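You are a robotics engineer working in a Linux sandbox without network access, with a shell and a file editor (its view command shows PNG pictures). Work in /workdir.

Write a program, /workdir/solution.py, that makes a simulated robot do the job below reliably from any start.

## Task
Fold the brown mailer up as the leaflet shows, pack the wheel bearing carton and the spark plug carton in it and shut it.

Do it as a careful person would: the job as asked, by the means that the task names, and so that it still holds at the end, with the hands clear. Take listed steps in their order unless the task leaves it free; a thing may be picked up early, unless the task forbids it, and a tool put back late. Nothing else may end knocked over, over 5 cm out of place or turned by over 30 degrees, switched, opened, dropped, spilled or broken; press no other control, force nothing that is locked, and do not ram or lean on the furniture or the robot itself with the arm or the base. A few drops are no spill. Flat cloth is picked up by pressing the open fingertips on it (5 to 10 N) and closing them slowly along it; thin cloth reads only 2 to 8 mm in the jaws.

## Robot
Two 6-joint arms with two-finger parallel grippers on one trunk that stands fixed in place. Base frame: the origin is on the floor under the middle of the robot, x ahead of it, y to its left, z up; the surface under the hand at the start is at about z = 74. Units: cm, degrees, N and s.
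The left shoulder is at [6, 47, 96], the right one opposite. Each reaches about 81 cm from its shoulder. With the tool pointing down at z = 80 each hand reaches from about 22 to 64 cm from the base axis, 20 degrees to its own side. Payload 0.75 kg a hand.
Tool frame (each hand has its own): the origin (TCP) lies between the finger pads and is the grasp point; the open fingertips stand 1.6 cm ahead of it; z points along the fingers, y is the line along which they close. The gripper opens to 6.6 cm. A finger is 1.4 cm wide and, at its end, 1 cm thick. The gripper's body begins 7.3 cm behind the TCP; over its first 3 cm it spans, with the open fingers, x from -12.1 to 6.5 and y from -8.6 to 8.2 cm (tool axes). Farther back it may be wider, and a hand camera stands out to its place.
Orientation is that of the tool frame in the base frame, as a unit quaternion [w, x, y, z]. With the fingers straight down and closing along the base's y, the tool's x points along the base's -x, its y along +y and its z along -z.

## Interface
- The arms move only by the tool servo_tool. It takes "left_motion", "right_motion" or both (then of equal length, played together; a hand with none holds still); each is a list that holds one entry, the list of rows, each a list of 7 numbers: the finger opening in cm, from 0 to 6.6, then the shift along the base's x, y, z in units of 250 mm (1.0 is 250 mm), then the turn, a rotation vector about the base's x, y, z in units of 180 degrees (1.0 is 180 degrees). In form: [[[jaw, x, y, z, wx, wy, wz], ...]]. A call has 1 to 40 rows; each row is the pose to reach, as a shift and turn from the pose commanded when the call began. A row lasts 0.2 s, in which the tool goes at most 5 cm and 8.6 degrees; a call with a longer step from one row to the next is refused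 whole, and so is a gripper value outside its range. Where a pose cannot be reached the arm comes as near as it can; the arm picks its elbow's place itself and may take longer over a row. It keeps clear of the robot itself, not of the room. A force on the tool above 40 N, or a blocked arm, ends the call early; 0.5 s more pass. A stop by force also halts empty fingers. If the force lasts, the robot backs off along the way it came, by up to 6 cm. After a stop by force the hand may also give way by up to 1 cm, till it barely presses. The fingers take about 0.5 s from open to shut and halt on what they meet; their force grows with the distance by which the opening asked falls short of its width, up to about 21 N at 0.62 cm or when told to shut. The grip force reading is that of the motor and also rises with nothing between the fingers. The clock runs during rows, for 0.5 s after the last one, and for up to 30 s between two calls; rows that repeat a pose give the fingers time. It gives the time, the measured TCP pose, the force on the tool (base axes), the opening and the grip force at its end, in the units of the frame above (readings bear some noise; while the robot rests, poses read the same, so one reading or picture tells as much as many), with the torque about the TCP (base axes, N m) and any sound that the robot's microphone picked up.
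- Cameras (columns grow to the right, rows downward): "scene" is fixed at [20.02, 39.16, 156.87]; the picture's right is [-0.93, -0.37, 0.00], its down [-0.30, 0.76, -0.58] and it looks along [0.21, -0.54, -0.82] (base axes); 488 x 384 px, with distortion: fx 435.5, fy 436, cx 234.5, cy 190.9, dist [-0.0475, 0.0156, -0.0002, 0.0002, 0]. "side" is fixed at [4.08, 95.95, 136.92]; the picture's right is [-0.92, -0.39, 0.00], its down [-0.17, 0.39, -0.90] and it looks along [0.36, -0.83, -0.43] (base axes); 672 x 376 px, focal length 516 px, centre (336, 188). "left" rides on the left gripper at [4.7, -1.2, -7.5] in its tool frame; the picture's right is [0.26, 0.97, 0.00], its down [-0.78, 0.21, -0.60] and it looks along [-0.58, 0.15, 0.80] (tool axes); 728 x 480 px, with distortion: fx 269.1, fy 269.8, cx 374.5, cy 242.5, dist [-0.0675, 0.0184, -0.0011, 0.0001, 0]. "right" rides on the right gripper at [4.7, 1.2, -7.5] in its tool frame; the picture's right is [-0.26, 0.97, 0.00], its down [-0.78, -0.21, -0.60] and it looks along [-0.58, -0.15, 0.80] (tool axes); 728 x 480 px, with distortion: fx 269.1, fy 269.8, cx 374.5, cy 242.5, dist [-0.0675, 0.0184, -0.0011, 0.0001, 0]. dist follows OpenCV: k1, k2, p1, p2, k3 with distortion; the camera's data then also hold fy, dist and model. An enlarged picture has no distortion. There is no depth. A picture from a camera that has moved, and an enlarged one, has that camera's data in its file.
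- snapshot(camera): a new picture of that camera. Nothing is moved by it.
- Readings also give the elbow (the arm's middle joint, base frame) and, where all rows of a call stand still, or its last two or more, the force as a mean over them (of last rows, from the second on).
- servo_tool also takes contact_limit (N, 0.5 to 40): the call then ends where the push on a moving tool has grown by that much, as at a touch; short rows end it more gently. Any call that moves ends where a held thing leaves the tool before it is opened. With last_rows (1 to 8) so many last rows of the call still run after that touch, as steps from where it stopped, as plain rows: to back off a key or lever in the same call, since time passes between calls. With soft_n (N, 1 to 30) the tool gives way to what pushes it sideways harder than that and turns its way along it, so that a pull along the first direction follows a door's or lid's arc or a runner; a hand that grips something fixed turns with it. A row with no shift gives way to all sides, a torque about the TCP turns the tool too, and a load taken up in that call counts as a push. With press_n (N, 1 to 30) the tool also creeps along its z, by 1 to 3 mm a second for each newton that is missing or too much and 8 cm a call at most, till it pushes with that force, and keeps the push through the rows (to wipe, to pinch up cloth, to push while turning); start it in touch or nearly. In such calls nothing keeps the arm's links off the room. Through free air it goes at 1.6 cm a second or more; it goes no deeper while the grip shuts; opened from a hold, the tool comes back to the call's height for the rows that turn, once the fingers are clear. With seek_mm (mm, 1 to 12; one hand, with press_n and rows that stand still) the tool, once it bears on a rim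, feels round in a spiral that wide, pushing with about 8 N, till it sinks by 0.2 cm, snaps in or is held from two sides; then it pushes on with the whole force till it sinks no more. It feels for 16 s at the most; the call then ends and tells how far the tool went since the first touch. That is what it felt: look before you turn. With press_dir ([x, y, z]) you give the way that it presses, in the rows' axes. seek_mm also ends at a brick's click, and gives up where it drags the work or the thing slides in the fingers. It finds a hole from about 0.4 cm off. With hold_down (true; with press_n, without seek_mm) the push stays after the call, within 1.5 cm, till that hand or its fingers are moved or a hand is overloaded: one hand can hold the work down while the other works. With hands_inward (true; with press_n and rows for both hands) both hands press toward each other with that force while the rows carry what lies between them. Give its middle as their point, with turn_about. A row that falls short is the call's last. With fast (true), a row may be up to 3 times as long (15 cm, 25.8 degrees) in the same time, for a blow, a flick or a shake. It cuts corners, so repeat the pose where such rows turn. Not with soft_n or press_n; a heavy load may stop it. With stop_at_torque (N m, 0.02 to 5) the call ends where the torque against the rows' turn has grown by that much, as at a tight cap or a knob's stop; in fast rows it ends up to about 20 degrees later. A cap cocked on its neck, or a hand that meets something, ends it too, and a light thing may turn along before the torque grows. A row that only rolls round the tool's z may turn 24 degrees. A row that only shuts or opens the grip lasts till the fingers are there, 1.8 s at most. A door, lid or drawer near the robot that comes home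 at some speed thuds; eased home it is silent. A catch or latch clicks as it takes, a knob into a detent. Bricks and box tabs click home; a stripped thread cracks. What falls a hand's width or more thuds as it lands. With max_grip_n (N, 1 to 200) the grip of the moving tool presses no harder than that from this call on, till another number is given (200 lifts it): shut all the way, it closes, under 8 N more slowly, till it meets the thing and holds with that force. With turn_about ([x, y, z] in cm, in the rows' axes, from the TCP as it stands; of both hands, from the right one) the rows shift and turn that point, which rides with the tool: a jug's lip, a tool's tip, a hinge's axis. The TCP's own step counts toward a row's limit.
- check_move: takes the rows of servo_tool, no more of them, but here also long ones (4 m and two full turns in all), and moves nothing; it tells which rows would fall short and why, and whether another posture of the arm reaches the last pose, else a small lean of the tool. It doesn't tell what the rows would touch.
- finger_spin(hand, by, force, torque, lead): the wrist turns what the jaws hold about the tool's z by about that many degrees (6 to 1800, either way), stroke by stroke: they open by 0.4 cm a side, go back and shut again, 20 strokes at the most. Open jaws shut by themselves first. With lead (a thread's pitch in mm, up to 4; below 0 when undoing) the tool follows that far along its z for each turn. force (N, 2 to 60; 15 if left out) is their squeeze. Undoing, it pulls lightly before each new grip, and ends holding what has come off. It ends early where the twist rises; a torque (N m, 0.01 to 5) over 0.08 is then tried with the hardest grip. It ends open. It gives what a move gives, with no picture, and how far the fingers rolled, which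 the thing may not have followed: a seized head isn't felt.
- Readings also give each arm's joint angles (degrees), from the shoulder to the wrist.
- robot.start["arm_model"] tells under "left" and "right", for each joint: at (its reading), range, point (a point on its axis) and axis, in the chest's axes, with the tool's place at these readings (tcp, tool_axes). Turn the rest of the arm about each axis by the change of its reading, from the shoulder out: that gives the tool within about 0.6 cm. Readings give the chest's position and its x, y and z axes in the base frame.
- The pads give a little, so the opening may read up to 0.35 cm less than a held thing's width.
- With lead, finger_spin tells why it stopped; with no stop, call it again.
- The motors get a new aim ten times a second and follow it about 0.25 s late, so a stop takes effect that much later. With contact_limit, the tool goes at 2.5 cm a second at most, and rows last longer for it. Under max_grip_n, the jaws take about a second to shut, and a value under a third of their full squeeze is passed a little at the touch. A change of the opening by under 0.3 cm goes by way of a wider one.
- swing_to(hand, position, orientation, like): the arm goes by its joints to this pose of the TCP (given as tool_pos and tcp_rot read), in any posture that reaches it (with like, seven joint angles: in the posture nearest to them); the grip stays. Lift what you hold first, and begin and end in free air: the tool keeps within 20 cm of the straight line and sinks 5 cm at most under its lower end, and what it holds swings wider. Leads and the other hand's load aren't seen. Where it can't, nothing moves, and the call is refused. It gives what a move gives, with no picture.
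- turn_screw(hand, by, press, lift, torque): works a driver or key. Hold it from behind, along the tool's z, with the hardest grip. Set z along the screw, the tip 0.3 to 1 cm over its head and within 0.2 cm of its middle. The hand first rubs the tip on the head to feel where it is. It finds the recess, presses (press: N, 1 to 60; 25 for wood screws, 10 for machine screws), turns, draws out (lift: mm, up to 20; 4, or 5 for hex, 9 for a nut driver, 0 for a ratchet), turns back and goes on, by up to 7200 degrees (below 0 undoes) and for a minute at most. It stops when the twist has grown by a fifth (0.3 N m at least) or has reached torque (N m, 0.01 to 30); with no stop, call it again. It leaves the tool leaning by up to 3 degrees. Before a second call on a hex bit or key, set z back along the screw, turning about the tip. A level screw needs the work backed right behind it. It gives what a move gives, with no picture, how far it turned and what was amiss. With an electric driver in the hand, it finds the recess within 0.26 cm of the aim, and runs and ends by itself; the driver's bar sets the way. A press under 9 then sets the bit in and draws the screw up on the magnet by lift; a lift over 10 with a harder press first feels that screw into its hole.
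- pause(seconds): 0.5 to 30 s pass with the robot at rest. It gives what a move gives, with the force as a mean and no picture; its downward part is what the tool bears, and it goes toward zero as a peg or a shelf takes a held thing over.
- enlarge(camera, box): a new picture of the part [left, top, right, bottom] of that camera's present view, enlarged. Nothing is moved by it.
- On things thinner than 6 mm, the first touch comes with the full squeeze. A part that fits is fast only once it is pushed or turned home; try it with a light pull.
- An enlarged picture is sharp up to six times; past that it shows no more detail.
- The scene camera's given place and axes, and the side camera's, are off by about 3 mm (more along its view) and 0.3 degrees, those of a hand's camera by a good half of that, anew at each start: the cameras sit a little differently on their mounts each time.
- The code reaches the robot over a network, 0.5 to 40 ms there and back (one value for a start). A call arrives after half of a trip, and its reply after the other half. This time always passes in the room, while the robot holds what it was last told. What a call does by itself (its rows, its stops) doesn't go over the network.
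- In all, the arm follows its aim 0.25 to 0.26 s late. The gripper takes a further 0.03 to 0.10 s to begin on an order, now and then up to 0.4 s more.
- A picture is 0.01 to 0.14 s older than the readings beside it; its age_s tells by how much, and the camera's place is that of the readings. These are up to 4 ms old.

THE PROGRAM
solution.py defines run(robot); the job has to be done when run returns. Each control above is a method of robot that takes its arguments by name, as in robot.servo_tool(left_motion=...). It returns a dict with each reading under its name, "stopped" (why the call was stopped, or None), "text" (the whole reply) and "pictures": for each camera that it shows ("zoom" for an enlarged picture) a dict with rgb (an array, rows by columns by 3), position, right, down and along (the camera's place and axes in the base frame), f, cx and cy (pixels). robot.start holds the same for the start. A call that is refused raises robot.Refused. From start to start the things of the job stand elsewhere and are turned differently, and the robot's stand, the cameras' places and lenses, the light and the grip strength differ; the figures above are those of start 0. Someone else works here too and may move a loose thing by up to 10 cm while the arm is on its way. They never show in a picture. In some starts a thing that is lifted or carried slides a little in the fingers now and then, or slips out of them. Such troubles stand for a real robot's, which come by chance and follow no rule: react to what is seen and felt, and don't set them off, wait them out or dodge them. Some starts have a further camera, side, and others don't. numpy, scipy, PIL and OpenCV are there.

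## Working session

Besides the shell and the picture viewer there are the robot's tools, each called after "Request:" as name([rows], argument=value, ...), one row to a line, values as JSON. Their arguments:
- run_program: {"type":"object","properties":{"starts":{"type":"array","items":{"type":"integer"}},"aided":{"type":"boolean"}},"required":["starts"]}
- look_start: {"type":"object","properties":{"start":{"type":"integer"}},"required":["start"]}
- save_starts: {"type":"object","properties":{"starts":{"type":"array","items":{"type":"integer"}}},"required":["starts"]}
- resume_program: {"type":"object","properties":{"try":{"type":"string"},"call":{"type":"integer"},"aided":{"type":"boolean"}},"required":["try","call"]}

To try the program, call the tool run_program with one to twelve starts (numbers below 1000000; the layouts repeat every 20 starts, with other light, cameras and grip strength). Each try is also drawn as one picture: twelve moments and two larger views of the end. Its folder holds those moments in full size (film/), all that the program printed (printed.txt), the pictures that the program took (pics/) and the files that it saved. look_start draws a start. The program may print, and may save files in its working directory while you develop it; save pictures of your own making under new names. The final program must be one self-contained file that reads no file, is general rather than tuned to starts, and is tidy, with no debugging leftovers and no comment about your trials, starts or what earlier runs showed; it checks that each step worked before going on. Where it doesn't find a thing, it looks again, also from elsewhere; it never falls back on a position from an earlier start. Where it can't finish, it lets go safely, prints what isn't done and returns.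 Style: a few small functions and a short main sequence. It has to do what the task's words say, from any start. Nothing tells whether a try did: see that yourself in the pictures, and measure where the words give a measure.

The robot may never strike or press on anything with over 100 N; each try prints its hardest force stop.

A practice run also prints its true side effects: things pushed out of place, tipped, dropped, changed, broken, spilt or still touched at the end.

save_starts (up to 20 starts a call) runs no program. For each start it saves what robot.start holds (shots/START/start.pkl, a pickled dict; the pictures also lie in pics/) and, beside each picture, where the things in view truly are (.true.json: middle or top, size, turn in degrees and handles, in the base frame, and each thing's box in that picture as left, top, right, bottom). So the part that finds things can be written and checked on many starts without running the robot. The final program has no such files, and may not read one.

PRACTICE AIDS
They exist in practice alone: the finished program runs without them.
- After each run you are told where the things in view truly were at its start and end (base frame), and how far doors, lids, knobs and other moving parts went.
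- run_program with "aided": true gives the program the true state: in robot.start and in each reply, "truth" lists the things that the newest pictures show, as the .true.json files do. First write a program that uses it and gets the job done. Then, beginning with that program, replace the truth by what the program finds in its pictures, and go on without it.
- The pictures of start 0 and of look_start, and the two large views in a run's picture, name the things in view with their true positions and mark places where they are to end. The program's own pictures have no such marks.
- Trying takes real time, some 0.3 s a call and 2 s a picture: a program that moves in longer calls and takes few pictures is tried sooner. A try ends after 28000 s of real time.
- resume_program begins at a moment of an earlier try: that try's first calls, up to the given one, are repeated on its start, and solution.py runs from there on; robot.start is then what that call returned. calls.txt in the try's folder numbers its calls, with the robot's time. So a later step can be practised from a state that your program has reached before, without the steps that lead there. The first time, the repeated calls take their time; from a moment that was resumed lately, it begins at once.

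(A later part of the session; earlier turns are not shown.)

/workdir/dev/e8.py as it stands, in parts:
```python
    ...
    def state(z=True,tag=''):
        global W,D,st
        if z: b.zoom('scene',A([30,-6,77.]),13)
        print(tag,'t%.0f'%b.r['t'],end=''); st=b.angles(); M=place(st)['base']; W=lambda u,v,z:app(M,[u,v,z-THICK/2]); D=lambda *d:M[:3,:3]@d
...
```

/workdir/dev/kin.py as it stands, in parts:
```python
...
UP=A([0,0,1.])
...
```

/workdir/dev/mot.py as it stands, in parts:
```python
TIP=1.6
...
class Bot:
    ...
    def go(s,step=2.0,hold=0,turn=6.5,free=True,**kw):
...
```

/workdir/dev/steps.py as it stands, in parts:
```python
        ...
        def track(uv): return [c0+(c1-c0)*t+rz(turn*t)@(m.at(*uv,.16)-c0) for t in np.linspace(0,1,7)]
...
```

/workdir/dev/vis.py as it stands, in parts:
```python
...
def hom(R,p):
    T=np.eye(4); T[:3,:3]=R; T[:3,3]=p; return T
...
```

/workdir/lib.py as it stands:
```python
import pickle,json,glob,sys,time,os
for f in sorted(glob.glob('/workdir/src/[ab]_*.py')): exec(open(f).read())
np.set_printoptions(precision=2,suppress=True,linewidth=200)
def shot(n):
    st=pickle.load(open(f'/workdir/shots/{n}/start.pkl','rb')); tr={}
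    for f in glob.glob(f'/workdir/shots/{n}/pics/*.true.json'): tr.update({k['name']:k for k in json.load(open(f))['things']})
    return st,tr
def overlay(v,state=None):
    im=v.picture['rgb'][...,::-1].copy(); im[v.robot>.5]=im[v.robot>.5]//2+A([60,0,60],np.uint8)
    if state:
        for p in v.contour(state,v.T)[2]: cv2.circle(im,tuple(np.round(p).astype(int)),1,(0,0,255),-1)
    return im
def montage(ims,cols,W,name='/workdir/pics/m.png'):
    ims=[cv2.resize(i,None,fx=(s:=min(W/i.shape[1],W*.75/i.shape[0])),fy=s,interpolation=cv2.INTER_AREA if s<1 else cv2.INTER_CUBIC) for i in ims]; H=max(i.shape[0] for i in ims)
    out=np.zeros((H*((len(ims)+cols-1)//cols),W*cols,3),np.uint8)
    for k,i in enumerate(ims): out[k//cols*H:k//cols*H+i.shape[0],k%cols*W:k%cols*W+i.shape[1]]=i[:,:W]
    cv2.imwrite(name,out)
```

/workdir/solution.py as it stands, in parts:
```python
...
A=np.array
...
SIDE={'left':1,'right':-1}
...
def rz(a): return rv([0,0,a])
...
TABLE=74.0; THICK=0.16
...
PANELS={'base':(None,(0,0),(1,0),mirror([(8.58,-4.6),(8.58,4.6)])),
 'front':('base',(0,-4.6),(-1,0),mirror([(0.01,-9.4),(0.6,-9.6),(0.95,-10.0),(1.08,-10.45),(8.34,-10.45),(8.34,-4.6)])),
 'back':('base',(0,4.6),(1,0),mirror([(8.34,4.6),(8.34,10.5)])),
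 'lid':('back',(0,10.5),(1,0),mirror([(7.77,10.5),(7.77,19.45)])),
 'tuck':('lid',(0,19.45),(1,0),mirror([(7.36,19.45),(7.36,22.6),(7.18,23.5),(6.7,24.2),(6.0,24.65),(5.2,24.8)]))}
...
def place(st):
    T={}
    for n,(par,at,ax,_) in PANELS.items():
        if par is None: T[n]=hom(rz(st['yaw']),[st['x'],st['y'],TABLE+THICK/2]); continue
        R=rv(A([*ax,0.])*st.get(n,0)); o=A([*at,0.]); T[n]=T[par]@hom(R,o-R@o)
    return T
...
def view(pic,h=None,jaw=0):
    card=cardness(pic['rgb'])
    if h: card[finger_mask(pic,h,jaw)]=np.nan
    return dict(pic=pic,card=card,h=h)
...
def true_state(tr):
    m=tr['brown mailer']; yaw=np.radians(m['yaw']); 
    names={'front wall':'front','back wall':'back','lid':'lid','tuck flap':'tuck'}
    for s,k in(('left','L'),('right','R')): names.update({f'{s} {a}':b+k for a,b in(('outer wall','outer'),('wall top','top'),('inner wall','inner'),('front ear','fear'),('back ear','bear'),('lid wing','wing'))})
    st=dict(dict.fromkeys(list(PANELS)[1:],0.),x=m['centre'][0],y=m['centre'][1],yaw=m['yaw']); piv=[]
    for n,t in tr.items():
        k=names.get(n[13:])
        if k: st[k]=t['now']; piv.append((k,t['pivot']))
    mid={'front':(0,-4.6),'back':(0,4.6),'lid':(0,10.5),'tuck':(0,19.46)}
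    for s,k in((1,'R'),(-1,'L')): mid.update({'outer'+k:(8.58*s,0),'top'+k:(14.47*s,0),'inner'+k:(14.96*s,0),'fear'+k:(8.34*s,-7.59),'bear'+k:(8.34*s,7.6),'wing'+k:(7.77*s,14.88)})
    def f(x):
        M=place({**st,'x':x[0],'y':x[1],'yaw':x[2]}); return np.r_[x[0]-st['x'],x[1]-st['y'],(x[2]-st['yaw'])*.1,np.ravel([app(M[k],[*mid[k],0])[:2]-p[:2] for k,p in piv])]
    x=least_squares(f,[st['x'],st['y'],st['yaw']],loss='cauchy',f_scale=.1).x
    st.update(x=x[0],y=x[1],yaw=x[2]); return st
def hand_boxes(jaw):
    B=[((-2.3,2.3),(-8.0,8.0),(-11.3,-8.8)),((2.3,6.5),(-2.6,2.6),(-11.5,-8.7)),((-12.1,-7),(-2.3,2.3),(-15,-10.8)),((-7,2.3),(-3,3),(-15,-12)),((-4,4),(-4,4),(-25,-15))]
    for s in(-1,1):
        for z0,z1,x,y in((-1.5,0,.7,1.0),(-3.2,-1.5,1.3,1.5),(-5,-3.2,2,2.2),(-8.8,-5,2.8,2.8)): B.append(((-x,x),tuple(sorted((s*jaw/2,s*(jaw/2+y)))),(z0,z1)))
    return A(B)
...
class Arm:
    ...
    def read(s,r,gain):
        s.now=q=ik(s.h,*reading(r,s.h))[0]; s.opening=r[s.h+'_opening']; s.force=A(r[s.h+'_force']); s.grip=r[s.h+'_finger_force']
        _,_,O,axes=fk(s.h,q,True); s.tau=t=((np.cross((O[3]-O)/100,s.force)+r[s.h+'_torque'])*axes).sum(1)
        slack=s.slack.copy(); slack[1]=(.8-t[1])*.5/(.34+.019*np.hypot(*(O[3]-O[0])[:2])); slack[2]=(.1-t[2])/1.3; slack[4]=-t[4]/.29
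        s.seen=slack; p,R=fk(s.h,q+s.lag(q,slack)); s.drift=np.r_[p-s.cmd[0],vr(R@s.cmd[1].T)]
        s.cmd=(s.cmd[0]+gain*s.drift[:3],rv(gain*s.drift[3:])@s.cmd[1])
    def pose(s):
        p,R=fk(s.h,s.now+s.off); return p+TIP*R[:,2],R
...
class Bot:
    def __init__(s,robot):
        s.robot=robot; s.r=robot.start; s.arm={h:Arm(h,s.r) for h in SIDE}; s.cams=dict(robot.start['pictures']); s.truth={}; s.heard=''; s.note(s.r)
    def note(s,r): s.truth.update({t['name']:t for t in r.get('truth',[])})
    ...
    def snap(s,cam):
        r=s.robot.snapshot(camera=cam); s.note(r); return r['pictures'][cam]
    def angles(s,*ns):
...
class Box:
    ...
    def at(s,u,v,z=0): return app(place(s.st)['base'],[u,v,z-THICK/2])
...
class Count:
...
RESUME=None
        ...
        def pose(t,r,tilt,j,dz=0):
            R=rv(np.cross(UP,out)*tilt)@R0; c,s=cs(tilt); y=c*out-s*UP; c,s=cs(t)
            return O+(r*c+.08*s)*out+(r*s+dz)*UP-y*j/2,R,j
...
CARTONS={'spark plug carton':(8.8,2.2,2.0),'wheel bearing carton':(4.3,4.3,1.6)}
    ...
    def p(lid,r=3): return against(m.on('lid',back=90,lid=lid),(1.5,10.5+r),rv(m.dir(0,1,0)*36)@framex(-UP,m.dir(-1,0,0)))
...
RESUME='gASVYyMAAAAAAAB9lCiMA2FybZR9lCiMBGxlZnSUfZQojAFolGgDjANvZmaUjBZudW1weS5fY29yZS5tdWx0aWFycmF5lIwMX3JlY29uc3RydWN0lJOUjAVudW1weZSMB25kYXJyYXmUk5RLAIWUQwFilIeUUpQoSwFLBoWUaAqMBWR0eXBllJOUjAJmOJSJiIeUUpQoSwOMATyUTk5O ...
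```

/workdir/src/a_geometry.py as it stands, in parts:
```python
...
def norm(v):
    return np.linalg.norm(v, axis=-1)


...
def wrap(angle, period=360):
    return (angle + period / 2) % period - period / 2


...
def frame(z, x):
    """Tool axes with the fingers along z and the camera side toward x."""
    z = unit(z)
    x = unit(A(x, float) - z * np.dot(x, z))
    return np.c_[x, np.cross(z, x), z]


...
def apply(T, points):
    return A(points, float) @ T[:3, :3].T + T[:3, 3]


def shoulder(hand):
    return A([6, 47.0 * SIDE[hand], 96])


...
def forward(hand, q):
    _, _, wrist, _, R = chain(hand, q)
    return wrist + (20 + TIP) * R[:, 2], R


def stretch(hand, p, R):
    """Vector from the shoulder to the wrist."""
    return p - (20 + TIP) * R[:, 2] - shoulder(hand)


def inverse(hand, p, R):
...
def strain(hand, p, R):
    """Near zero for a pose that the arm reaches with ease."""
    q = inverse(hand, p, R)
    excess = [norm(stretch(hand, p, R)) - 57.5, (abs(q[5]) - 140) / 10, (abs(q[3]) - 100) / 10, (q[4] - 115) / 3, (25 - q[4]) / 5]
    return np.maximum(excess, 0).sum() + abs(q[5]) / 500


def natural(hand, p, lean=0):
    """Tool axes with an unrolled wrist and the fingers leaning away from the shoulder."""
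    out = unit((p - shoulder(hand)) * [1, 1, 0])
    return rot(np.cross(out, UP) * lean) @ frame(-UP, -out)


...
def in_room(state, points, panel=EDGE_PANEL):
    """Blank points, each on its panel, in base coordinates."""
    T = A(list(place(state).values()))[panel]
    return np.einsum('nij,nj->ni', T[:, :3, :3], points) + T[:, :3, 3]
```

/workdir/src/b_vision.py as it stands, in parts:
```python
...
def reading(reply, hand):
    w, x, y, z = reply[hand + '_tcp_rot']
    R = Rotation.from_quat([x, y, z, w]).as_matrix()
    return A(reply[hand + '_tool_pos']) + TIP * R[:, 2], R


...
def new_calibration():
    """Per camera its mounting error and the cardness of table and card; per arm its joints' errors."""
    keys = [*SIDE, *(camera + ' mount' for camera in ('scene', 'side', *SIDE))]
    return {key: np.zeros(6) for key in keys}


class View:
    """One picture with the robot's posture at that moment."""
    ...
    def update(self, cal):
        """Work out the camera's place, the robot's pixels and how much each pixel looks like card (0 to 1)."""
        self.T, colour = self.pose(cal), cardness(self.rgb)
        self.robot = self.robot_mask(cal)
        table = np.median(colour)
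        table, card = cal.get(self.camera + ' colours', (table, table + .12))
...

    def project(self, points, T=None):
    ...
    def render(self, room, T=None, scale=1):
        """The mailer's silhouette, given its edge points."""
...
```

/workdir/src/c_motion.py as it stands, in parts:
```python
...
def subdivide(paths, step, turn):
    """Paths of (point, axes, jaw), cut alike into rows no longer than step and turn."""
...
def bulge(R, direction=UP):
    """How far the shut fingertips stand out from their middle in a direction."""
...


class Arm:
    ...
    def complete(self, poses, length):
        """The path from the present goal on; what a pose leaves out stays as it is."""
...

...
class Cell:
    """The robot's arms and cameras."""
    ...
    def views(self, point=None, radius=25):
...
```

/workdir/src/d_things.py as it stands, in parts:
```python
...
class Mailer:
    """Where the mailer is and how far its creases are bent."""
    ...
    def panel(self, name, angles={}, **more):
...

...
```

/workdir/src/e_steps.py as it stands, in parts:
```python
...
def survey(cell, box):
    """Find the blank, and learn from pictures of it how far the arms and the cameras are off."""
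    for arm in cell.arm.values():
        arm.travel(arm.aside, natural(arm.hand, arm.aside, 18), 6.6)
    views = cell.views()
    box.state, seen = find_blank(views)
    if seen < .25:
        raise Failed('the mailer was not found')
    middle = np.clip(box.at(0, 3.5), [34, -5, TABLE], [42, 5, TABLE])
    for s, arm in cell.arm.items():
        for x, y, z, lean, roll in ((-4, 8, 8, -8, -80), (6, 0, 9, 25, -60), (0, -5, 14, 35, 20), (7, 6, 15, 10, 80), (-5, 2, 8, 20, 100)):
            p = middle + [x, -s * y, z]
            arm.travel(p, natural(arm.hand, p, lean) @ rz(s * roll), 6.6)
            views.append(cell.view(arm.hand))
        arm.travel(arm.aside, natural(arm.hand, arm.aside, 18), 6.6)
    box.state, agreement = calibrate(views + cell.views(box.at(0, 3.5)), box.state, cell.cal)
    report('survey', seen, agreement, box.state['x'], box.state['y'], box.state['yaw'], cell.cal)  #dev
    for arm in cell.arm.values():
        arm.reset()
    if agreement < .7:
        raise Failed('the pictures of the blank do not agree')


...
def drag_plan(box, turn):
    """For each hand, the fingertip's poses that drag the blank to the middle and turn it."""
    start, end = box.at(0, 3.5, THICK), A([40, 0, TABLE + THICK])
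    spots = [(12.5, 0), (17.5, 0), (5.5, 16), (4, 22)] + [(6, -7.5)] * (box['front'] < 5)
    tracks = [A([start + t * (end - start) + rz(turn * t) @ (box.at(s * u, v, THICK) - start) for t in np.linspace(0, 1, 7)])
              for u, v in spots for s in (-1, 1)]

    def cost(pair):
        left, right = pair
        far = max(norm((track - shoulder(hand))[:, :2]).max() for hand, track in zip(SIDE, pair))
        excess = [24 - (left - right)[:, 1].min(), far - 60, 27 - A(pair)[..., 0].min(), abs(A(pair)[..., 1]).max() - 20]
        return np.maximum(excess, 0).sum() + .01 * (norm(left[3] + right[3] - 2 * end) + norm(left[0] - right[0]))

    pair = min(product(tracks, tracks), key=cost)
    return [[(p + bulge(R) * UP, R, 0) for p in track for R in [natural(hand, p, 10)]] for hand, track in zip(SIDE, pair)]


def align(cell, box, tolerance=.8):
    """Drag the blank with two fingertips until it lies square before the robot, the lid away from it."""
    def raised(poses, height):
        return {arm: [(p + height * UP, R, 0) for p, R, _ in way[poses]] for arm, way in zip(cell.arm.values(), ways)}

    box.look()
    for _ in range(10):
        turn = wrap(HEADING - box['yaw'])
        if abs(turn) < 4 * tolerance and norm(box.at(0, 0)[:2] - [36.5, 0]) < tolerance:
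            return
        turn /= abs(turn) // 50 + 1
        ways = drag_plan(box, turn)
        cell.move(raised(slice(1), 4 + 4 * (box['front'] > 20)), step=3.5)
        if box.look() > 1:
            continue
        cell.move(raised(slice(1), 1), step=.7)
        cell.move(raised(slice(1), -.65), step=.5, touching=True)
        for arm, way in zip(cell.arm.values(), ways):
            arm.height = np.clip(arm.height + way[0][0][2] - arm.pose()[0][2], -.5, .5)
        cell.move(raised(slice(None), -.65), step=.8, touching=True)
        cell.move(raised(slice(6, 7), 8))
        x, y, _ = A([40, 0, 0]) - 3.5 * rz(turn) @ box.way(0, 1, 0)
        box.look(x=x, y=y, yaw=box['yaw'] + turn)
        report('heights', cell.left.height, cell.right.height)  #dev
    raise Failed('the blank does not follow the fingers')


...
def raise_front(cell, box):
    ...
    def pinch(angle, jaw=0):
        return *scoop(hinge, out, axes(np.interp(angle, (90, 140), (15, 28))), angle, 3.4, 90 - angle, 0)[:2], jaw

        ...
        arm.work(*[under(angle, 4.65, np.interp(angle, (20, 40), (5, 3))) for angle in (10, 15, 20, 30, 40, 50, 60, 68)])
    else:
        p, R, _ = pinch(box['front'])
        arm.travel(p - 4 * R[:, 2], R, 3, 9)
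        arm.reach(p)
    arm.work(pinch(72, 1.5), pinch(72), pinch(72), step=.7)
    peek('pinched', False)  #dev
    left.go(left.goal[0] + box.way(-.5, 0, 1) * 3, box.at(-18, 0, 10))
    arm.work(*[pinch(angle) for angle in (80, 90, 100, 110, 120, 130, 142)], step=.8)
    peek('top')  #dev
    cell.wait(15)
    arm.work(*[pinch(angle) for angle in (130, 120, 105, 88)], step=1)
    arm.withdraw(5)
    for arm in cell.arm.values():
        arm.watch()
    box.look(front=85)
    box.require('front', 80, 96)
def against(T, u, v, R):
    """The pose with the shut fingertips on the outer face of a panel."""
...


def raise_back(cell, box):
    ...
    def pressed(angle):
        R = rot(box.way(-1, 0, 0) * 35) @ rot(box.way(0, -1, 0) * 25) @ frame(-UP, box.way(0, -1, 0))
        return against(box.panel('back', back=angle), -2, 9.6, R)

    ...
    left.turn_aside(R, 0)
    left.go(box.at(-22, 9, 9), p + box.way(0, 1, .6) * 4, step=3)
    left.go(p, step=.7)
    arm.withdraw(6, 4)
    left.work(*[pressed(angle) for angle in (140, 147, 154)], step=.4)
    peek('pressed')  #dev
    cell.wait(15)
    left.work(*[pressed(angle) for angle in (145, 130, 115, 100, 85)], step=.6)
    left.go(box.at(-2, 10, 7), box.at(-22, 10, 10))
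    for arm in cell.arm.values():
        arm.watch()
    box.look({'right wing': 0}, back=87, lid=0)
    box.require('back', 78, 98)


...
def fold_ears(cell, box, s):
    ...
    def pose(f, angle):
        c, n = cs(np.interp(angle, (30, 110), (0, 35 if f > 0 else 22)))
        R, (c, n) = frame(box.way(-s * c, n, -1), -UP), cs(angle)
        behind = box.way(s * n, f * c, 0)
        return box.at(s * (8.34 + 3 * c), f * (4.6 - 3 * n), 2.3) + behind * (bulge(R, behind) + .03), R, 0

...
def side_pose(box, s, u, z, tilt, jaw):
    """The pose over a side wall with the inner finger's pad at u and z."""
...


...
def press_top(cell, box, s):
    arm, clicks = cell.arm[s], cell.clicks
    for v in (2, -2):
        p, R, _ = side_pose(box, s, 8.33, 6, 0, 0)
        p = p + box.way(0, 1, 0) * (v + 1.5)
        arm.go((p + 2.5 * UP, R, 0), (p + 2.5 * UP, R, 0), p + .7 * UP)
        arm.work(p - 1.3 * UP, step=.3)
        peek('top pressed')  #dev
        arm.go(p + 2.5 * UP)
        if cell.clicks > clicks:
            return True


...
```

```bash
cd /workdir; grep -c "snapshot\|enlarge" runs/038*/calls.txt; ls runs/038*/pics/*.png | wc -l; ls runs/038*/pics/*.png | head -8; grep -n "snapshot\|enlarge" runs/038*/calls.txt | head -6
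mkdir -p dev2; cat > dev2/hooks.py <<'E'


# ---- development hooks
import pickle, base64, time
from scipy.optimize import least_squares
np.set_printoptions(precision=2, suppress=True, linewidth=250)
TRUE_NAMES = {'front wall': 'front', 'back wall': 'back', 'lid': 'lid', 'tuck flap': 'tuck'}
MID = {'front': (0, -4.6), 'back': (0, 4.6), 'lid': (0, 10.5), 'tuck': (0, 19.46)}
for s, k in HAND.items():
    TRUE_NAMES.update({f'{k} {a}': f'{k} {b}' for a, b in (('outer wall', 'outer'), ('wall top', 'top'), ('inner wall', 'inner'), ('front ear', 'front ear'), ('back ear', 'back ear'), ('lid wing', 'wing'))})
    MID.update({k + ' outer': (8.58 * s, 0), k + ' top': (14.47 * s, 0), k + ' inner': (14.96 * s, 0), k + ' front ear': (8.34 * s, -7.59), k + ' back ear': (8.34 * s, 7.6), k + ' wing': (7.77 * s, 14.88)})
def short(k): return ''.join(w[0].upper() if w in SIDE else w[:1] if len(k.split()) == 3 else w[:3] for w in k.split()) if ' ' in k else k
def true_state(tr, prior):
    st = dict(prior); piv = []; fresh = set()
    if 'brown mailer' in tr:
        m = tr['brown mailer']; st.update(x=m['centre'][0], y=m['centre'][1], yaw=prior['yaw'] + wrap(m['yaw'] - prior['yaw']))
    for n, t in tr.items():
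        k = TRUE_NAMES.get(n[13:])
        if k: st[k] = t['now']; piv.append((k, t['pivot'])); fresh.add(k)
    def f(x):
        M = place({**st, 'x': x[0], 'y': x[1], 'yaw': x[2]})
        return np.r_[x[0] - st['x'], x[1] - st['y'], (x[2] - st['yaw']) * .1, np.ravel([apply(M[k], [*MID[k], 0])[:2] - p[:2] for k, p in piv])]
    x = least_squares(f, [st['x'], st['y'], st['yaw']], loss='cauchy', f_scale=.1).x
    st.update(x=x[0], y=x[1], yaw=x[2]); return st, fresh
class D: cell = box = None; truth = {}; pics = 0; calls = 0; log = []; views = []; step = ''; shown = {}; offset = np.zeros(3); allt = {}; AIDED = True; RESUME = None; STOP = 99
def report(*a): print('  #', *[round(x, 2) if isinstance(x, float) else x for x in a])
_call = Cell.call
def call(self, control, **kw):
    D.cell = self; D.calls += 1
    r = _call(self, control, **kw); D.truth.update(t := {t['name']: t for t in r.get('truth', [])}); D.allt.update(t)
    if control in ('snapshot', 'enlarge'):
        pic = r['pictures']['zoom' if control == 'enlarge' else kw['camera']]
        D.views.append((kw['camera'], D.pics, {k: v for k, v in pic.items() if k != 'rgb'}, {k: v for k, v in r.items() if k not in ('text', 'pictures', 'truth')})); D.pics += 1
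    else:
        odd = [l[:260] for l in r['text'].split('\n') if l.strip() and not l.startswith(('t:', 'left_', 'right_', 'chest', 'truth'))]
        if odd: print('  TEXT t%.0f' % r['t'], odd)
    return r
Cell.call = call
def show(tag, st):
    ch = {k: v for k, v in st.items() if abs(v - D.shown.get(k, 0)) > (.25 if k in 'xy' else 1.4)}; D.shown.update(ch); c = D.cell
    arms = ' '.join('%s%.1f/%.0fN/j%.1f' % (a.hand[0], norm(a.goal[0] - a.pose()[0]), norm(c.reply[a.hand + '_force']), a.opening) for a in c.arm.values() if norm(a.goal[0] - a.aside) > .1)
    print(f"  {tag} t{c.reply['t']:.0f} [{arms}]", ' '.join(f'{short(k)}={v:.1f}' if k in 'xy' else f'{short(k)}={v:.0f}' for k, v in ch.items()))
def record(kind, **kw):
    D.log.append(dict(kind=kind, step=D.step, t=D.cell.reply['t'], views=D.views, cal=dict(D.cell.cal), holder=D.box.holder, cartons={k: v for k, v in D.allt.items() if k in CARTONS}, **kw)); D.views = []
def peek(tag, picture=True):
    if not D.AIDED: return show(tag, {})
    D.truth = {}; D.views = []
    if picture:
        for cam in D.cell.fixed: D.cell.view(cam, D.box.at(0, 2, 5), 14)
    else: D.cell.view('right')
    st, fresh = true_state(D.truth, D.box.state); show('.' + tag, {k: st[k] for k in (*fresh, 'x', 'y', 'yaw')})
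    record('peek', tag=tag, true=st, fresh=fresh)
def aided_measure(self):
    D.truth = {}; D.views = []; expected = dict(self.state)
    flat = self['back'] < 30
    self.cell.views(self.at(0, 3.5, 0 if flat else 7), 26 if flat else 19)
    st, fresh = true_state(D.truth, self.state); show('look', st)
    record('look', expected=expected, true=dict(st), fresh=fresh); self.state = st
def aided_cartons(cell, box):
    D.views = []; cell.views(A([40, -22, TABLE]), 22); record('cartons', state=dict(box.state)); out = {}
    for name, size in CARTONS.items():
        t = D.allt[name]; out[name] = Carton(A([*t['centre'][:2], TABLE]), t['yaw'], size)
    print('  cartons', [(D.allt[n]['centre'], D.allt[n]['yaw'], D.allt[n].get('tilt')) for n in CARTONS])
    return out
_calibrate = calibrate
def calibrate(views, state, cal):
    st, ag = _calibrate(views, state, cal); record('survey', state=dict(st))
    if D.AIDED:
        true = true_state(D.allt, st)[0]; print('  survey error', A([st[k] - true[k] for k in ('x', 'y', 'yaw')]))
        D.offset = (A([st['x'] - true['x'], st['y'] - true['y']]), st['yaw'] - true['yaw'], A([true['x'], true['y']]))
        for h in SIDE: cal[h] = shifted(h, cal[h])
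    return st, ag
def shifted(h, off):
    """joint errors expressed in the true frame"""
    d, a, c = D.offset; P = [A([x, y, z]) for x in (30, 48) for y in (-8, 8) for z in (75, 85)]
    Q = [inverse(h, p, natural(h, p, l) @ rz(r)) for p, l, r in zip(P, (0, 10, 30, 20, 30, 15, 10, 5), (0, 80, -80, 40, -40, 90, 0, -90))]
    want = [A([*c, 0]) + rz(-a) @ (forward(h, q + off)[0] - [*(c + d), 0]) for q in Q]
    return least_squares(lambda o: np.r_[np.ravel([forward(h, q + o)[0] - w for q, w in zip(Q, want)]), (o - off) * .15], off).x
def wrap_step(i, f):
    def g(cell, box, *a):
        D.cell, D.box, D.step = cell, box, f'{f.__name__}{list(a)}'
        if D.RESUME:
            d = pickle.loads(base64.b64decode(D.RESUME))
            if i < d['next']: return
            for s, arm in cell.arm.items(): arm.__dict__.update(d['arms'][s])
            cell.cal.update(d['cal']); cell.fixed = {k: {**v, 'rgb': np.zeros(v['rgb'], np.uint8)} for k, v in d['fixed'].items()}
            box.__dict__.update(d['box']); D.calls = d['calls']; D.allt = d['allt']; D.RESUME = None
        if i >= D.STOP: return
        D.allt.update({t['name']: t for t in cell.robot.start.get('truth', []) if t['name'] not in D.allt})
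        print('=====', i, D.step, 'call', D.calls, 't%.0f' % cell.reply['t'])
        try: f(cell, box, *a)
        finally: pickle.dump(D.log, open('log.pkl', 'wb'))
        pickle.dump(dict(next=i + 1, calls=D.calls, allt=D.allt, cal=cell.cal, box={k: v for k, v in box.__dict__.items() if k != 'cell'},
                         arms={s: {k: v for k, v in a.__dict__.items() if k != 'cell'} for s, a in cell.arm.items()},
                         fixed={k: {**v, 'rgb': v['rgb'].shape} for k, v in cell.fixed.items()}), open(f'mark{i + 1}.pkl', 'wb'))
    g.__name__ = f.__name__
    return g
STEPS = [(wrap_step(i, f), *a) for i, (f, *a) in enumerate(STEPS)]
_run = run
def run(robot):
    try: _run(robot)
    except Exception:
        import traceback; print(traceback.format_exc())
    print(' \n' * 1200)
E
cat > dev2/aided.py <<'E'
Mailer.measure = aided_measure; find_cartons = aided_cartons
E
cat > dev2/dry.py <<'E'
import sys,glob,json
exec(open('/workdir/solution.py').read())
def shot(n):
    st=pickle.load(open(f'/workdir/shots/{n}/start.pkl','rb')); tr={}
    for f in glob.glob(f'/workdir/shots/{n}/pics/*.true.json'): tr.update({k['name']:k for k in json.load(open(f))['things']})
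    return st,tr
GRID=np.stack(np.meshgrid(*[np.linspace(0,1,4)]*3),-1).reshape(-1,3)
def hand_points(p,R,jaw,which=slice(None)):
    B=hand_boxes(jaw)[which]; return (B[:,None,:,0]+GRID*(B[:,None,:,1]-B[:,None,:,0])).reshape(-1,3)@R.T+p
def hand_dist(P,p,R,jaw,which=slice(None)):
    B=hand_boxes(jaw)[which]; Q=(P-p)@R; d=np.maximum(B[None,:,:,0]-Q[:,None],Q[:,None]-B[None,:,:,1])
    return (norm(np.maximum(d,0))+np.minimum(d.max(2),0)).min(0)
G=np.stack(np.meshgrid(np.arange(-21,21,1.),np.arange(-11,25,1.)),-1).reshape(-1,2)
FP=[(i,(*g,0)) for i,k in enumerate(PANELS) for g in G if cv2.pointPolygonTest(A(PANELS[k][3],'f'),tuple(map(float,g)),False)>0]
PP=np.r_[EDGE_PANEL,[f[0] for f in FP]]; PT=np.r_[EDGE,[f[1] for f in FP]]; NAMES=list(PANELS)
def move(cell,paths,step=2,turn=6.5,touching=False,**o):
    length=max(map(len,paths.values())); plans=dict(zip(paths,subdivide([a.complete(p,length) for a,p in paths.items()],step,turn)))
    n=len(next(iter(plans.values()))); bad={}
    def low(k,v):
        if v<bad.get(k,(1,))[0]: bad[k]=(v,i+1)
    room=in_room(D.box.state,PT,PP) if D.box.state else None
    for i in range(n):
        P={a:plans[a][i] if a in plans else (*a.goal,a.jaw) for a in cell.arm.values()}; L,R=P.values()
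        low('hands',min(hand_dist(hand_points(*L),*R).min(),hand_dist(hand_points(*R),*L).min()))
        for a in plans:
            h=a.hand[0]; Q=hand_points(*P[a],[0,1,2,3,4,8,12]); low(h+'table',Q[:,2].min()-TABLE); low(h+'plat',np.maximum(Q[:,0]-18,Q[:,2]-83.5).min())
            Q=hand_points(*P[a]); low(h+'shirt',np.maximum(23-Q[:,1],Q[:,2]-80).min())
            q=inverse(a.hand,*P[a][:2]); Dd=norm(stretch(a.hand,*P[a][:2]))
            low(h+'D',(60.2-Dd)*2+.5); low(h+'J6lo',q[4]/12); low(h+'J6hi',(126-q[4])/3); low(h+'J7',(175-abs(q[5]))/4); low(h+'J5',(175-abs(q[3]))/10); low(h+'J2',(70-q[1])/2)
            if room is not None:
                d=hand_dist(room,*P[a],slice(5)) if 0 else None
                for nm,w,m in (('',slice(5),.5),('f:',slice(5,13),.9)):
                    if nm and (touching or step<1.6): continue
                    B=hand_boxes(P[a][2])[w]; Q=(room-P[a][0])@P[a][1]; d=np.maximum(B[None,:,:,0]-Q[:,None],Q[:,None]-B[None,:,:,1]); d=(norm(np.maximum(d,0))+np.minimum(d.max(2),0)).min(1)
                    low(h+' '+nm+short(NAMES[PP[d.argmin()]]),d.min()+m)
    if bad:
        import inspect; fr=[f for f in inspect.stack() if f.function not in('move','go','work','travel','reach','grip','<module>','<listcomp>','g','run')]
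        print('   !!','<'.join(f'{f.function}:{f.lineno}' for f in fr[:2]),' '.join('%s %.1f@%d/%d'%(k,v,i,n) for k,(v,i) in bad.items()))
    for a,pl in plans.items(): a.goal=pl[-1][:2]; a.jaw=pl[-1][2]; a.opening=max(a.jaw,0); a.joints=inverse(a.hand,*a.goal)
    cell.reply['t']+=n*.2+.5
Cell.move=move
def wait(c,s): c.reply['t']+=s
Cell.wait=wait; Cell.view=lambda *a,**k:None; peek=lambda *a:None; report=lambda *a:None; check_grip=lambda *a:None
st,tr=shot(int(sys.argv[1]))
def measure(b): D.pics+=1
Mailer.measure=measure
find_blank=lambda v:(true_state(tr,dict(dict.fromkeys(CREASES,0.),yaw=0))[0],1); calibrate=lambda v,s,c:(s,1)
CAR={n:Carton(A([*tr[n]['centre'][:2],TABLE]),tr[n]['yaw'],CARTONS[n]) for n in CARTONS}
find_cartons=lambda c,b:dict(CAR)
_pick=pick
def pick(cell,box,name,target,choices):
    w,(p,R)=_pick(cell,box,name,target,choices); CAR[name]=Carton(target,np.degrees(np.arctan2(-R[0,1],R[1,1])),CARTONS[name]); print('   to',target,R[:,2]); return w,(p,R)
latch0=latch
def latch(c,b,s): latch0(c,b,s); return False
class Fake: start=st
import os; os.chdir('/tmp')
if len(sys.argv)>2: D.STOP=int(sys.argv[2])
_run(Fake); print('looks',D.pics,'t',st['t'])
E
cat > mk.sh <<'E'
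#!/bin/bash
# [X="aided extra"] mk.sh [run mark]
cd /workdir; (cat src/*.py dev2/hooks.py; for f in ${X-aided}; do cat dev2/$f.py; done
if [ -n "$1" ]; then echo "D.RESUME='$(base64 -w0 $(ls -d runs/$1*)/mark$2.pkl)'"; python3 -c "
import pickle,sys;print('call',pickle.load(open('$(ls -d runs/$1*)/mark$2.pkl','rb'))['calls'],file=sys.stderr)"; fi) > solution.py; python3 -m py_compile solution.py
E
./mk.sh && time python3 dev2/dry.py 18 2>&1 | cut -c1-220
```

```text
33
37
runs/038_start18/pics/000_left.png
runs/038_start18/pics/000_right.png
runs/038_start18/pics/000_scene.png
runs/038_start18/pics/000_side.png
runs/038_start18/pics/001_scene.png
runs/038_start18/pics/012_scene.png
runs/038_start18/pics/031_zoom.png
runs/038_start18/pics/039_zoom.png
1:1 0.1 s snapshot
10:10 14.0 s snapshot
25:25 39.2 s enlarge
32:32 47.1 s enlarge
42:42 62.8 s enlarge
57:57 85.3 s enlarge
===== 0 survey[] call 0 t0
===== 1 set_aside['wheel bearing carton'] call 0 t40
   to [ 28.  -27.   74.1] [-0.17  0.   -0.98]
===== 2 set_aside['spark plug carton'] call 0 t54
   to [ 47.  -27.   74.1] [ 0.  0. -1.]
===== 3 align[] call 0 t67
===== 4 raise_front[] call 0 t76
   !! raise_front:901 rplat 0.7@5/5
   !! raise_front:902 rplat 1.0@1/3
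   !! raise_front:911 rtable -0.0@14/14 r Rbe 0.8@14/14
===== 5 raise_back[] call 0 t181
   !! raise_back:942 l f:front 0.4@1/15
   !! withdraw:537<raise_back:951 r f:Rfe 0.8@1/5
   !! raise_back:955 lJ2 0.4@14/14
   !! raise_back:956 lD -5.0@3/14 lJ2 -4.5@1/14
===== 6 fold_ears[1] call 0 t263
   !! fold_ears:1019 r f:Rfe 0.5@1/8
===== 7 fold_ears[-1] call 0 t332
   !! fold_ears:1019 l f:Lfe 0.5@1/8
   !! fold_ears:1017 lJ6lo 0.7@20/20 lJ5 0.7@17/20
   !! fold_ears:1019 lJ6lo 0.9@1/8 lJ5 0.7@1/8
===== 8 raise_side[-1] call 0 t412
   !! raise_side:1035 lshirt 0.4@6/6
   !! raise_side:1036 lshirt -1.1@5/5
   !! raise_side:1037 lshirt -0.6@1/6
   !! raise_side:1038 lshirt -0.1@1/6
===== 9 roll_side[-1] call 0 t443
   !! latch:1078<latch:54 l Linn 0.9@10/10
   !! latch:1083<latch:54 l f:Lout 0.9@1/5
   !! press_top:1092<roll_side:1117 l tuck -0.3@4/4
   !! press_top:1093<roll_side:1117 l tuck -0.5@7/7
   !! press_top:1095<roll_side:1117 l tuck -0.4@1/2
   !! press_top:1092<roll_side:1117 l tuck 0.9@1/5
===== 10 raise_side[1] call 0 t505
   !! withdraw:537<release:970 r f:Rfe 0.9@1/5
===== 11 roll_side[1] call 0 t559
   !! latch:1078<latch:54 r Rinn 0.9@10/10
   !! latch:1083<latch:54 r f:Rout 0.9@1/5
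   !! press_top:1092<roll_side:1117 r tuck -0.3@4/4
   !! press_top:1093<roll_side:1117 r tuck -0.5@7/7
   !! press_top:1095<roll_side:1117 r tuck -0.4@1/2
   !! press_top:1092<roll_side:1117 r tuck 0.9@1/5
===== 12 pack['wheel bearing carton'] call 0 t620
   !! withdraw:537<release:970 l f:Ltop 0.9@1/5
   to [39.4 -2.2 74.3] [ 0.41  0.   -0.91]
===== 13 pack['spark plug carton'] call 0 t660
   to [37.   3.3 74.3] [ 0.08 -0.02 -1.  ]
   !! pack:762 r tuck 0.7@5/11 r lid -0.3@11/11
   !! pack:764 r lid -0.3@1/2
   !! pack:765 r lid -0.3@1/8 r tuck 0.9@6/8
===== 14 fold_tuck[-1] call 0 t686
   !! withdraw:537<fold_tuck:1139 l f:tuck 1.0@1/6
===== 15 fold_wing[-1] call 0 t729
   !! fold_wing:1155 l Lwin -0.6@26/27
   !! fold_wing:1158 l Lwin -0.4@1/19
===== 16 fold_wing[1] call 0 t767
   !! withdraw:537<release:970 r f:Rfe 0.9@1/5
   !! clamp:991<fold_wing:1147 l Lwin 0.8@4/4
   !! clamp:991<fold_wing:1147 l Lwin 0.8@1/1
   !! clamp:991<fold_wing:1147 l Lwin 0.8@1/1
   !! clamp:991<fold_wing:1147 l Lwin 0.8@1/1
   !! clamp:992<fold_wing:1147 l Lwin 0.8@1/2
   !! fold_wing:1155 r Rwin -0.6@26/27
   !! fold_wing:1158 r Rwin -0.4@1/19
===== 17 shut[] call 0 t828
   !! release:969<shut:1174 l Lwin 0.5@1/2
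   !! withdraw:537<release:970 l Lwin 0.7@1/5 l f:Lfe 0.9@1/5
   !! shut:1192 r lid 0.1@7/7
   !! shut:1199 r lid 0.6@1/8
   !! turn_aside:542<watch:548 r f:lid 0.5@2/10 r f:tuck 0.6@3/10
   !! turn_aside:542<watch:548 l f:tuck 0.7@1/8
The mailer is packed and shut.
looks 43 t 908.5999999999999
real	0m40.310s
user	0m34.951s
sys	0m1.632s
```

```bash
cd /workdir; wc -l src/*; sed -n '1192p;1199p;901p;942p' solution.py; python3 - <<'E'
exec(open('lib.py').read())
for n in range(20):
    st,tr=shot(n)
    print(n,[(k[:14],v.get('centre'),v.get('size'),v.get('yaw')) for k,v in tr.items() if not k.startswith('brown mailer') and 'carton' not in k])
E
```

```text
  196 src/a_geometry.py
  222 src/b_vision.py
  186 src/c_motion.py
   44 src/d_things.py
  555 src/e_steps.py
   39 src/f_main.py
 1242 total
        arm.go(p, step=.7)
    left.go(left.goal[0] + box.way(-.2, -.2, 1) * 7, box.at(-22, -6, 13))
    right.work(*[on_lid(lid) for lid in (80, 85, 90, 96)], step=.3)
        arm.go(arm.goal[0] + 5 * UP, step=.7)
0 []
1 []
2 []
3 []
4 []
5 []
6 []
7 []
8 []
9 []
10 []
11 []
12 []
13 []
14 []
15 []
16 []
17 []
18 []
19 []
```

```bash
cd /workdir; python3 - <<'E'
s=open('src/e_steps.py').read()
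def rep(a,b):
    global s
    assert s.count(a)==1,(a,s.count(a)); s=s.replace(a,b)
rep("angle, 3.4, 90 - angle, 0)","angle, 3.8, 90 - angle, 0)")
rep("120, 130, 142)]","120, 130, 141)]")
rep("rot(box.way(0, -1, 0) * 25) @ frame(-UP, box.way(0, -1, 0))\n        return against(box.panel('back', back=angle), -2, 9.6, R)","rot(box.way(0, -1, 0) * 35) @ frame(-UP, box.way(0, -1, 0))\n        return against(box.panel('back', back=angle), -3, 9.6, R)")
rep("left.go(box.at(-2, 10, 7), box.at(-22, 10, 10))","left.go(box.at(-6, 8.5, 6.5), box.at(-22, 9, 10))")
rep("frame(box.way(-s * c, n, -1), -UP)","frame(box.way(-s * c, n, -1.1), -UP)")
rep("""    for v in (2, -2):
        p, R, _ = side_pose(box, s, 8.33, 6, 0, 0)
        p = p + box.way(0, 1, 0) * (v + 1.5)
""","""    for v in (.5, -2):
        p, R = box.at(s * 8.33, v, 6.1), rot(box.way(1, 0, 0) * 22) @ frame(-UP, box.way(0, 1, 0))
""")
rep("box.at(-22, -6, 13))","box.at(-22, -4, 14))")
open('src/e_steps.py','w').write(s)
E
./mk.sh; python3 dev2/dry.py 18 10 2>&1 | grep -v "f:" | cut -c1-200; for n in 1 2 4 7 9 10 11 15 16 17; do echo "--- $n"; python3 dev2/dry.py $n 4 2>&1 | grep -v "=====\|packed\|   to" | cut -c1-200; done
```

```text
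===== 0 survey[] call 0 t0
===== 1 set_aside['wheel bearing carton'] call 0 t40
   to [ 28.  -27.   74.1] [-0.17  0.   -0.98]
===== 2 set_aside['spark plug carton'] call 0 t54
   to [ 47.  -27.   74.1] [ 0.  0. -1.]
===== 3 align[] call 0 t67
===== 4 raise_front[] call 0 t76
   !! raise_front:901 rplat 0.7@5/5
   !! raise_front:902 rplat 1.0@1/3
   !! raise_front:911 rtable 0.5@14/14
===== 5 raise_back[] call 0 t181
===== 6 fold_ears[1] call 0 t263
   !! fold_ears:1017 rJ6lo 0.7@21/21 r Rwin 0.7@21/21
   !! fold_ears:1019 rJ6lo 0.8@1/8
===== 7 fold_ears[-1] call 0 t332
   !! fold_ears:1017 lJ6lo 0.4@21/21 l Lwin 0.7@21/21
   !! fold_ears:1019 lJ6lo 0.5@1/8
   !! turn_aside:542<watch:548 lJ6lo 0.9@1/6
===== 8 raise_side[-1] call 0 t412
   !! raise_side:1035 lshirt 0.4@6/6
   !! raise_side:1036 lshirt -1.1@5/5
   !! raise_side:1037 lshirt -0.6@1/6
   !! raise_side:1038 lshirt -0.1@1/6
===== 9 roll_side[-1] call 0 t443
   !! latch:1078<latch:54 l Linn 0.9@10/10
The mailer is packed and shut.
looks 22 t 504.69999999999965
--- 1
   !! survey:665 rD 0.8@13/14
   !! survey:665 rD 0.8@1/8
   !! align:814 rplat 0.9@4/4
   !! align:817 rplat 0.9@1/19
looks 5 t 89.79999999999997
--- 2
looks 3 t 75.3
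--- 4
   !! align:813 rplat 0.0@5/5
   !! align:814 rplat -1.6@4/4
   !! align:817 rplat -1.6@1/25 lshirt 0.5@21/25
   !! align:818 lshirt 1.0@1/5
looks 5 t 92.59999999999998
--- 7
looks 3 t 77.89999999999999
--- 9
   !! align:813 lplat 0.4@5/5
   !! align:814 lplat 0.2@4/4
   !! align:817 lplat 0.2@1/17
looks 3 t 76.89999999999999
--- 10
   !! align:813 lshirt -0.3@5/5 rplat 0.0@5/5
   !! align:814 lshirt -0.5@4/4 rplat -1.6@4/4
   !! align:817 lshirt -0.5@1/25 rplat -1.6@1/25 lplat -0.6@25/25
   !! align:818 lplat 0.1@1/5
   !! align:817 lshirt 0.5@13/19
   !! align:818 lshirt 1.0@1/5
looks 9 t 111.99999999999997
--- 11
   !! pick:713<pick:52 rplat -0.5@2/3
   !! pick:714<pick:52 rplat -0.7@4/4
   !! pick:715<pick:52 rplat -0.7@1/2
   !! pick:716<pick:52 rplat -0.1@1/5
   !! align:813 rplat 0.7@4/5
   !! align:814 rplat 0.5@3/4
   !! align:817 rplat 0.5@1/19
looks 5 t 92.59999999999997
--- 15
   !! pick:714<pick:52 rplat -0.3@4/4
   !! pick:715<pick:52 rplat -0.3@1/2
   !! pick:716<pick:52 rplat 0.1@1/5
   !! align:817 lshirt 0.7@19/19
   !! align:818 lshirt 1.0@1/5
looks 3 t 78.29999999999998
--- 16
   !! pick:714<pick:52 rplat 0.1@4/4
   !! pick:715<pick:52 rplat 0.1@1/2
   !! pick:716<pick:52 rplat 0.3@1/5
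   !! align:813 lshirt -0.3@5/5
   !! align:814 lshirt -1.0@2/4
   !! align:817 lshirt -1.7@9/25
   !! align:818 lshirt 0.4@1/5
   !! align:813 lplat 0.0@5/5
   !! align:814 lplat -1.4@4/4
   !! align:817 lplat -1.4@1/19 lshirt 0.7@19/19
   !! align:818 lshirt 1.0@1/5
looks 7 t 101.69999999999997
--- 17
   !! survey:665 rD -0.9@13/14
   !! survey:665 rD -0.9@1/8
   !! align:813 rplat 0.4@5/5
   !! align:814 rplat 0.3@4/4
   !! align:817 rplat 0.3@1/19
looks 5 t 86.59999999999997
```

```bash
cd /workdir; python3 - <<'E'
s=open('src/e_steps.py').read()
def rep(a,b):
    global s
    assert s.count(a)==1,(a,s.count(a)); s=s.replace(a,b)
rep("n, -1.1), -UP)","n, -.94), -UP)")
rep("[34, -5, TABLE], [42, 5, TABLE]","[35, -3, TABLE], [40, 3, TABLE]")
old=s[s.index("    def cost(pair):"):s.index("def align(")]
rep(old,'''    def way(hand, track):
        axes = [natural(hand, p, np.interp(norm((p - shoulder(hand))[:2]), (48, 62), (0, 16))) for p in track]
        poses = [(p + bulge(R) * UP, R, 0) for p, R in zip(track, axes)]
        return track, poses, max(strain(hand, p, R) for p, R, _ in poses) + max(abs(track[:, 1]).max() - 19, 26 - track[:, 0].min(), 0)

    def cost(pair):
        (left, _, a), (right, _, b) = pair
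        return a + b + max(24 - (left - right)[:, 1].min(), 0) + .01 * norm(left[3] + right[3] - 2 * end)

    return [poses for _, poses, _ in min(product(*([way(hand, track) for track in tracks] for hand in SIDE)), key=cost)]


''')
rep("spots = [(12.5, 0), (17.5, 0), (5.5, 16), (4, 22)] + [(6, -7.5)] * (box['front'] < 5)","spots = [(12.5, 0), (17.5, 0), (6, 8), (5.5, 16), (4, 22)] + [(6, -7.5)] * (box['front'] < 5)")
open('src/e_steps.py','w').write(s)
s=open('src/a_geometry.py').read()
rep('''    """Near zero for a pose that the arm reaches with ease."""
    q = inverse(hand, p, R)
    excess = [norm(stretch(hand, p, R)) - 57.5, (abs(q[5]) - 140) / 10, (abs(q[3]) - 100) / 10, (q[4] - 115) / 3, (25 - q[4]) / 5]
''','''    """Near zero for a pose that the arm reaches with ease, and with the gripper clear of the robot's stand."""
    q, corners = inverse(hand, p, R), A([corner for box in hand_boxes(0)[:3] for corner in product(*box)]) @ R.T + p
    excess = [norm(stretch(hand, p, R)) - 57.5, (abs(q[5]) - 140) / 10, (abs(q[3]) - 100) / 10, (q[4] - 115) / 3,
              (25 - q[4]) / 5, 3 * np.minimum(19.5 - corners[:, 0], 85 - corners[:, 2]).max()]
''')
open('src/a_geometry.py','w').write(s)
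E
./mk.sh; python3 dev2/dry.py 18 8 2>&1 | grep  "fold_ears" | cut -c1-200; for n in 1 4 9 10 11 12 15 16 17; do echo "--- $n"; python3 dev2/dry.py $n 4 2>&1 | grep -v "=====\|packed\|   to" | cut -c1-200; done
```

```text
===== 6 fold_ears[1] call 0 t262
   !! fold_ears:1022 r f:Rfe 0.5@1/8
   !! fold_ears:1020 rJ5 1.0@17/20 r Rfe 1.0@20/20
   !! fold_ears:1022 rJ5 1.0@1/8
===== 7 fold_ears[-1] call 0 t332
   !! fold_ears:1022 l f:Lfe 0.5@1/8
   !! fold_ears:1020 lJ7 0.6@17/20 lJ5 0.5@17/20 lJ6lo 1.0@20/20 l Lfe 1.0@20/20
   !! fold_ears:1022 lJ7 0.5@1/8 lJ5 0.5@1/8
--- 1
   !! align:820 lshirt 0.9@5/19
looks 5 t 90.99999999999997
--- 4
looks 5 t 91.99999999999999
--- 9
looks 3 t 77.89999999999999
--- 10
   !! align:813 hands -0.6@9/9
   !! align:816 hands -0.6@1/5
   !! align:817 hands -0.6@3/4
   !! align:820 hands -0.6@1/19
looks 9 t 110.79999999999997
--- 11
   !! pick:714<pick:52 rplat 0.6@2/3
   !! pick:715<pick:52 rplat -0.5@4/4
   !! pick:716<pick:52 rplat -0.5@1/2
   !! pick:717<pick:52 rplat -0.3@1/5
looks 5 t 91.39999999999998
--- 12
   !! align:816 lshirt 0.1@5/5
   !! align:817 lshirt 0.1@4/4
   !! align:820 lshirt -0.5@7/19
looks 3 t 78.29999999999998
--- 15
   !! pick:715<pick:52 rplat -0.3@4/4
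   !! pick:716<pick:52 rplat -0.3@1/2
   !! pick:717<pick:52 rplat 0.0@1/5
looks 3 t 78.69999999999997
--- 16
   !! pick:714<pick:52 rplat 0.9@2/3
   !! pick:715<pick:52 rplat 0.5@4/4
   !! pick:716<pick:52 rplat 0.5@1/2
   !! pick:717<pick:52 rplat 0.5@1/5
   !! set_aside:741 rplat 0.9@1/14
looks 7 t 100.49999999999997
--- 17
looks 5 t 86.99999999999997
```

```bash
cd /workdir; cat > t.py <<'E'
exec(open('lib.py').read())
rng=np.random.default_rng(0)
def synth(st,cam,qs,true,state):
    r=dict(st)
    for h,q in qs.items():
        p,R=forward(h,q); r[h+'_tool_pos']=p-TIP*R[:,2]; x,y,z,w=Rotation.from_matrix(R).as_quat(); r[h+'_tcp_rot']=[w,x,y,z]
    pic=dict(st['pictures'][cam]); 
    if cam in SIDE:
        T=hom(*reading(r,cam))@View(cam,pic,st,true).mount; pic.update(position=T[:3,3],right=T[:3,0],down=T[:3,1],along=T[:3,2])
    v=View(cam,pic,r,true); m=cv2.resize(v.render(in_room(state,EDGE),None,2).astype('f'),None,fx=.5,fy=.5,interpolation=cv2.INTER_AREA)[...,None]
    im=(m*[175,140,110]+(1-m)*[160,160,165]); im[v.robot>.9]=30; pic['rgb']=im.astype(np.uint8); return pic,r
for n in (4,7,10,16,17,18):
    st,tr=shot(n); m=tr['brown mailer']; state=dict(dict.fromkeys(CREASES,0.),x=m['centre'][0],y=m['centre'][1],yaw=m['yaw'])
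    true=new_calibration()
    for k in true: true[k]=rng.normal(size=6)*(A([.6,.4,.4,2.2,2.2,3]) if k in SIDE else .1 if k.split()[0] in SIDE else .2)
    cal=new_calibration(); aside={h:A([30.5,22*SIDE[h],89]) for h in SIDE}; qs={h:inverse(h,p,natural(h,p,18)) for h,p in aside.items()}
    V=[View(c,*synth(st,c,qs,true,state),cal) for c in ('scene','left','right')]
    s0,sc=find_blank(V); mid=np.clip(in_room(s0,A([[0,3.5,0]]),[0])[0],[35,-3,74],[40,3,74])
    for s,h in HAND.items():
        for x, y, z, lean, roll in ((-4, 8, 8, -8, -80), (6, 0, 9, 25, -60), (0, -5, 14, 35, 20), (7, 6, 15, 10, 80), (-5, 2, 8, 20, 100)):
            p=mid+[x,-s*y,z]; V.append(View(h,*synth(st,h,{**qs,h:inverse(h,p,natural(h,p,lean)@rz(s*roll))},true,state),cal))
    s1,ag=calibrate(V,s0,cal); e=A([s1['x']-state['x'],s1['y']-state['y'],0]); out=[]
    for h in SIDE:
        for p,R in ((A([32,0,75.]),natural(h,A([32,0,75.]),15)),(A([42,5*SIDE[h],85.]),frame([.3,-SIDE[h],-.45],[0,0,-1]))):
            q=inverse(h,p,R); out.append(forward(h,q+cal[h])[0]-forward(h,q+true[h])[0]-e)
    print(n,round(sc,2),round(ag,2),e[:2],*out)
montage([overlay(v,s1) for v in V],5,380)
E
python3 t.py
```

```text
4 0.67 0.99 [ 0.   -0.02] [-0.    0.01  0.06] [0.   0.02 0.06] [-0.01 -0.    0.07] [-0.03 -0.    0.06]
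7 0.49 0.99 [0.01 0.  ] [ 0.   -0.    0.06] [-0.   -0.01  0.07] [ 0.01 -0.    0.03] [ 0.02 -0.01  0.04]
10 0.51 0.99 [-0.02 -0.01] [-0.   -0.    0.08] [-0.01 -0.03  0.1 ] [-0.   -0.01  0.05] [-0.03 -0.05 -0.01]
16 0.66 0.99 [-0.01 -0.01] [0.   0.01 0.07] [0.01 0.01 0.09] [-0.   -0.    0.05] [-0.01 -0.01  0.05]
17 0.65 0.99 [ 0. -0.] [-0.01  0.01  0.06] [-0.02  0.02  0.05] [-0.   -0.01  0.08] [-0.02  0.    0.09]
18 0.71 0.99 [-0.02 -0.01] [-0.    0.    0.05] [-0.01 -0.    0.05] [ 0.01 -0.01  0.1 ] [0.   0.01 0.11]
```

```bash
cd /workdir; cat > t.py <<'E'
exec(open('lib.py').read())
ims=[]
for n,c in ((11,'side'),(11,'scene'),(15,'side'),(18,'scene'),(9,'scene'),(16,'side')):
    st,tr=shot(n); v=View(c,st['pictures'][c],st,new_calibration()); im=cv2.resize(v.picture['rgb'][...,::-1],None,fx=2,fy=2,interpolation=cv2.INTER_CUBIC)
    for x,z,col in ((18,83.5,(0,0,255)),(18,80,(0,255,0))):
        for p in v.project(A([(x,y,z) for y in range(-50,51,2)],float)): cv2.circle(im,tuple((p*2).astype(int)),2,col,-1)
    ims.append(im)
montage(ims,2,950)
E
python3 t.py
```

```text
(no output)
```

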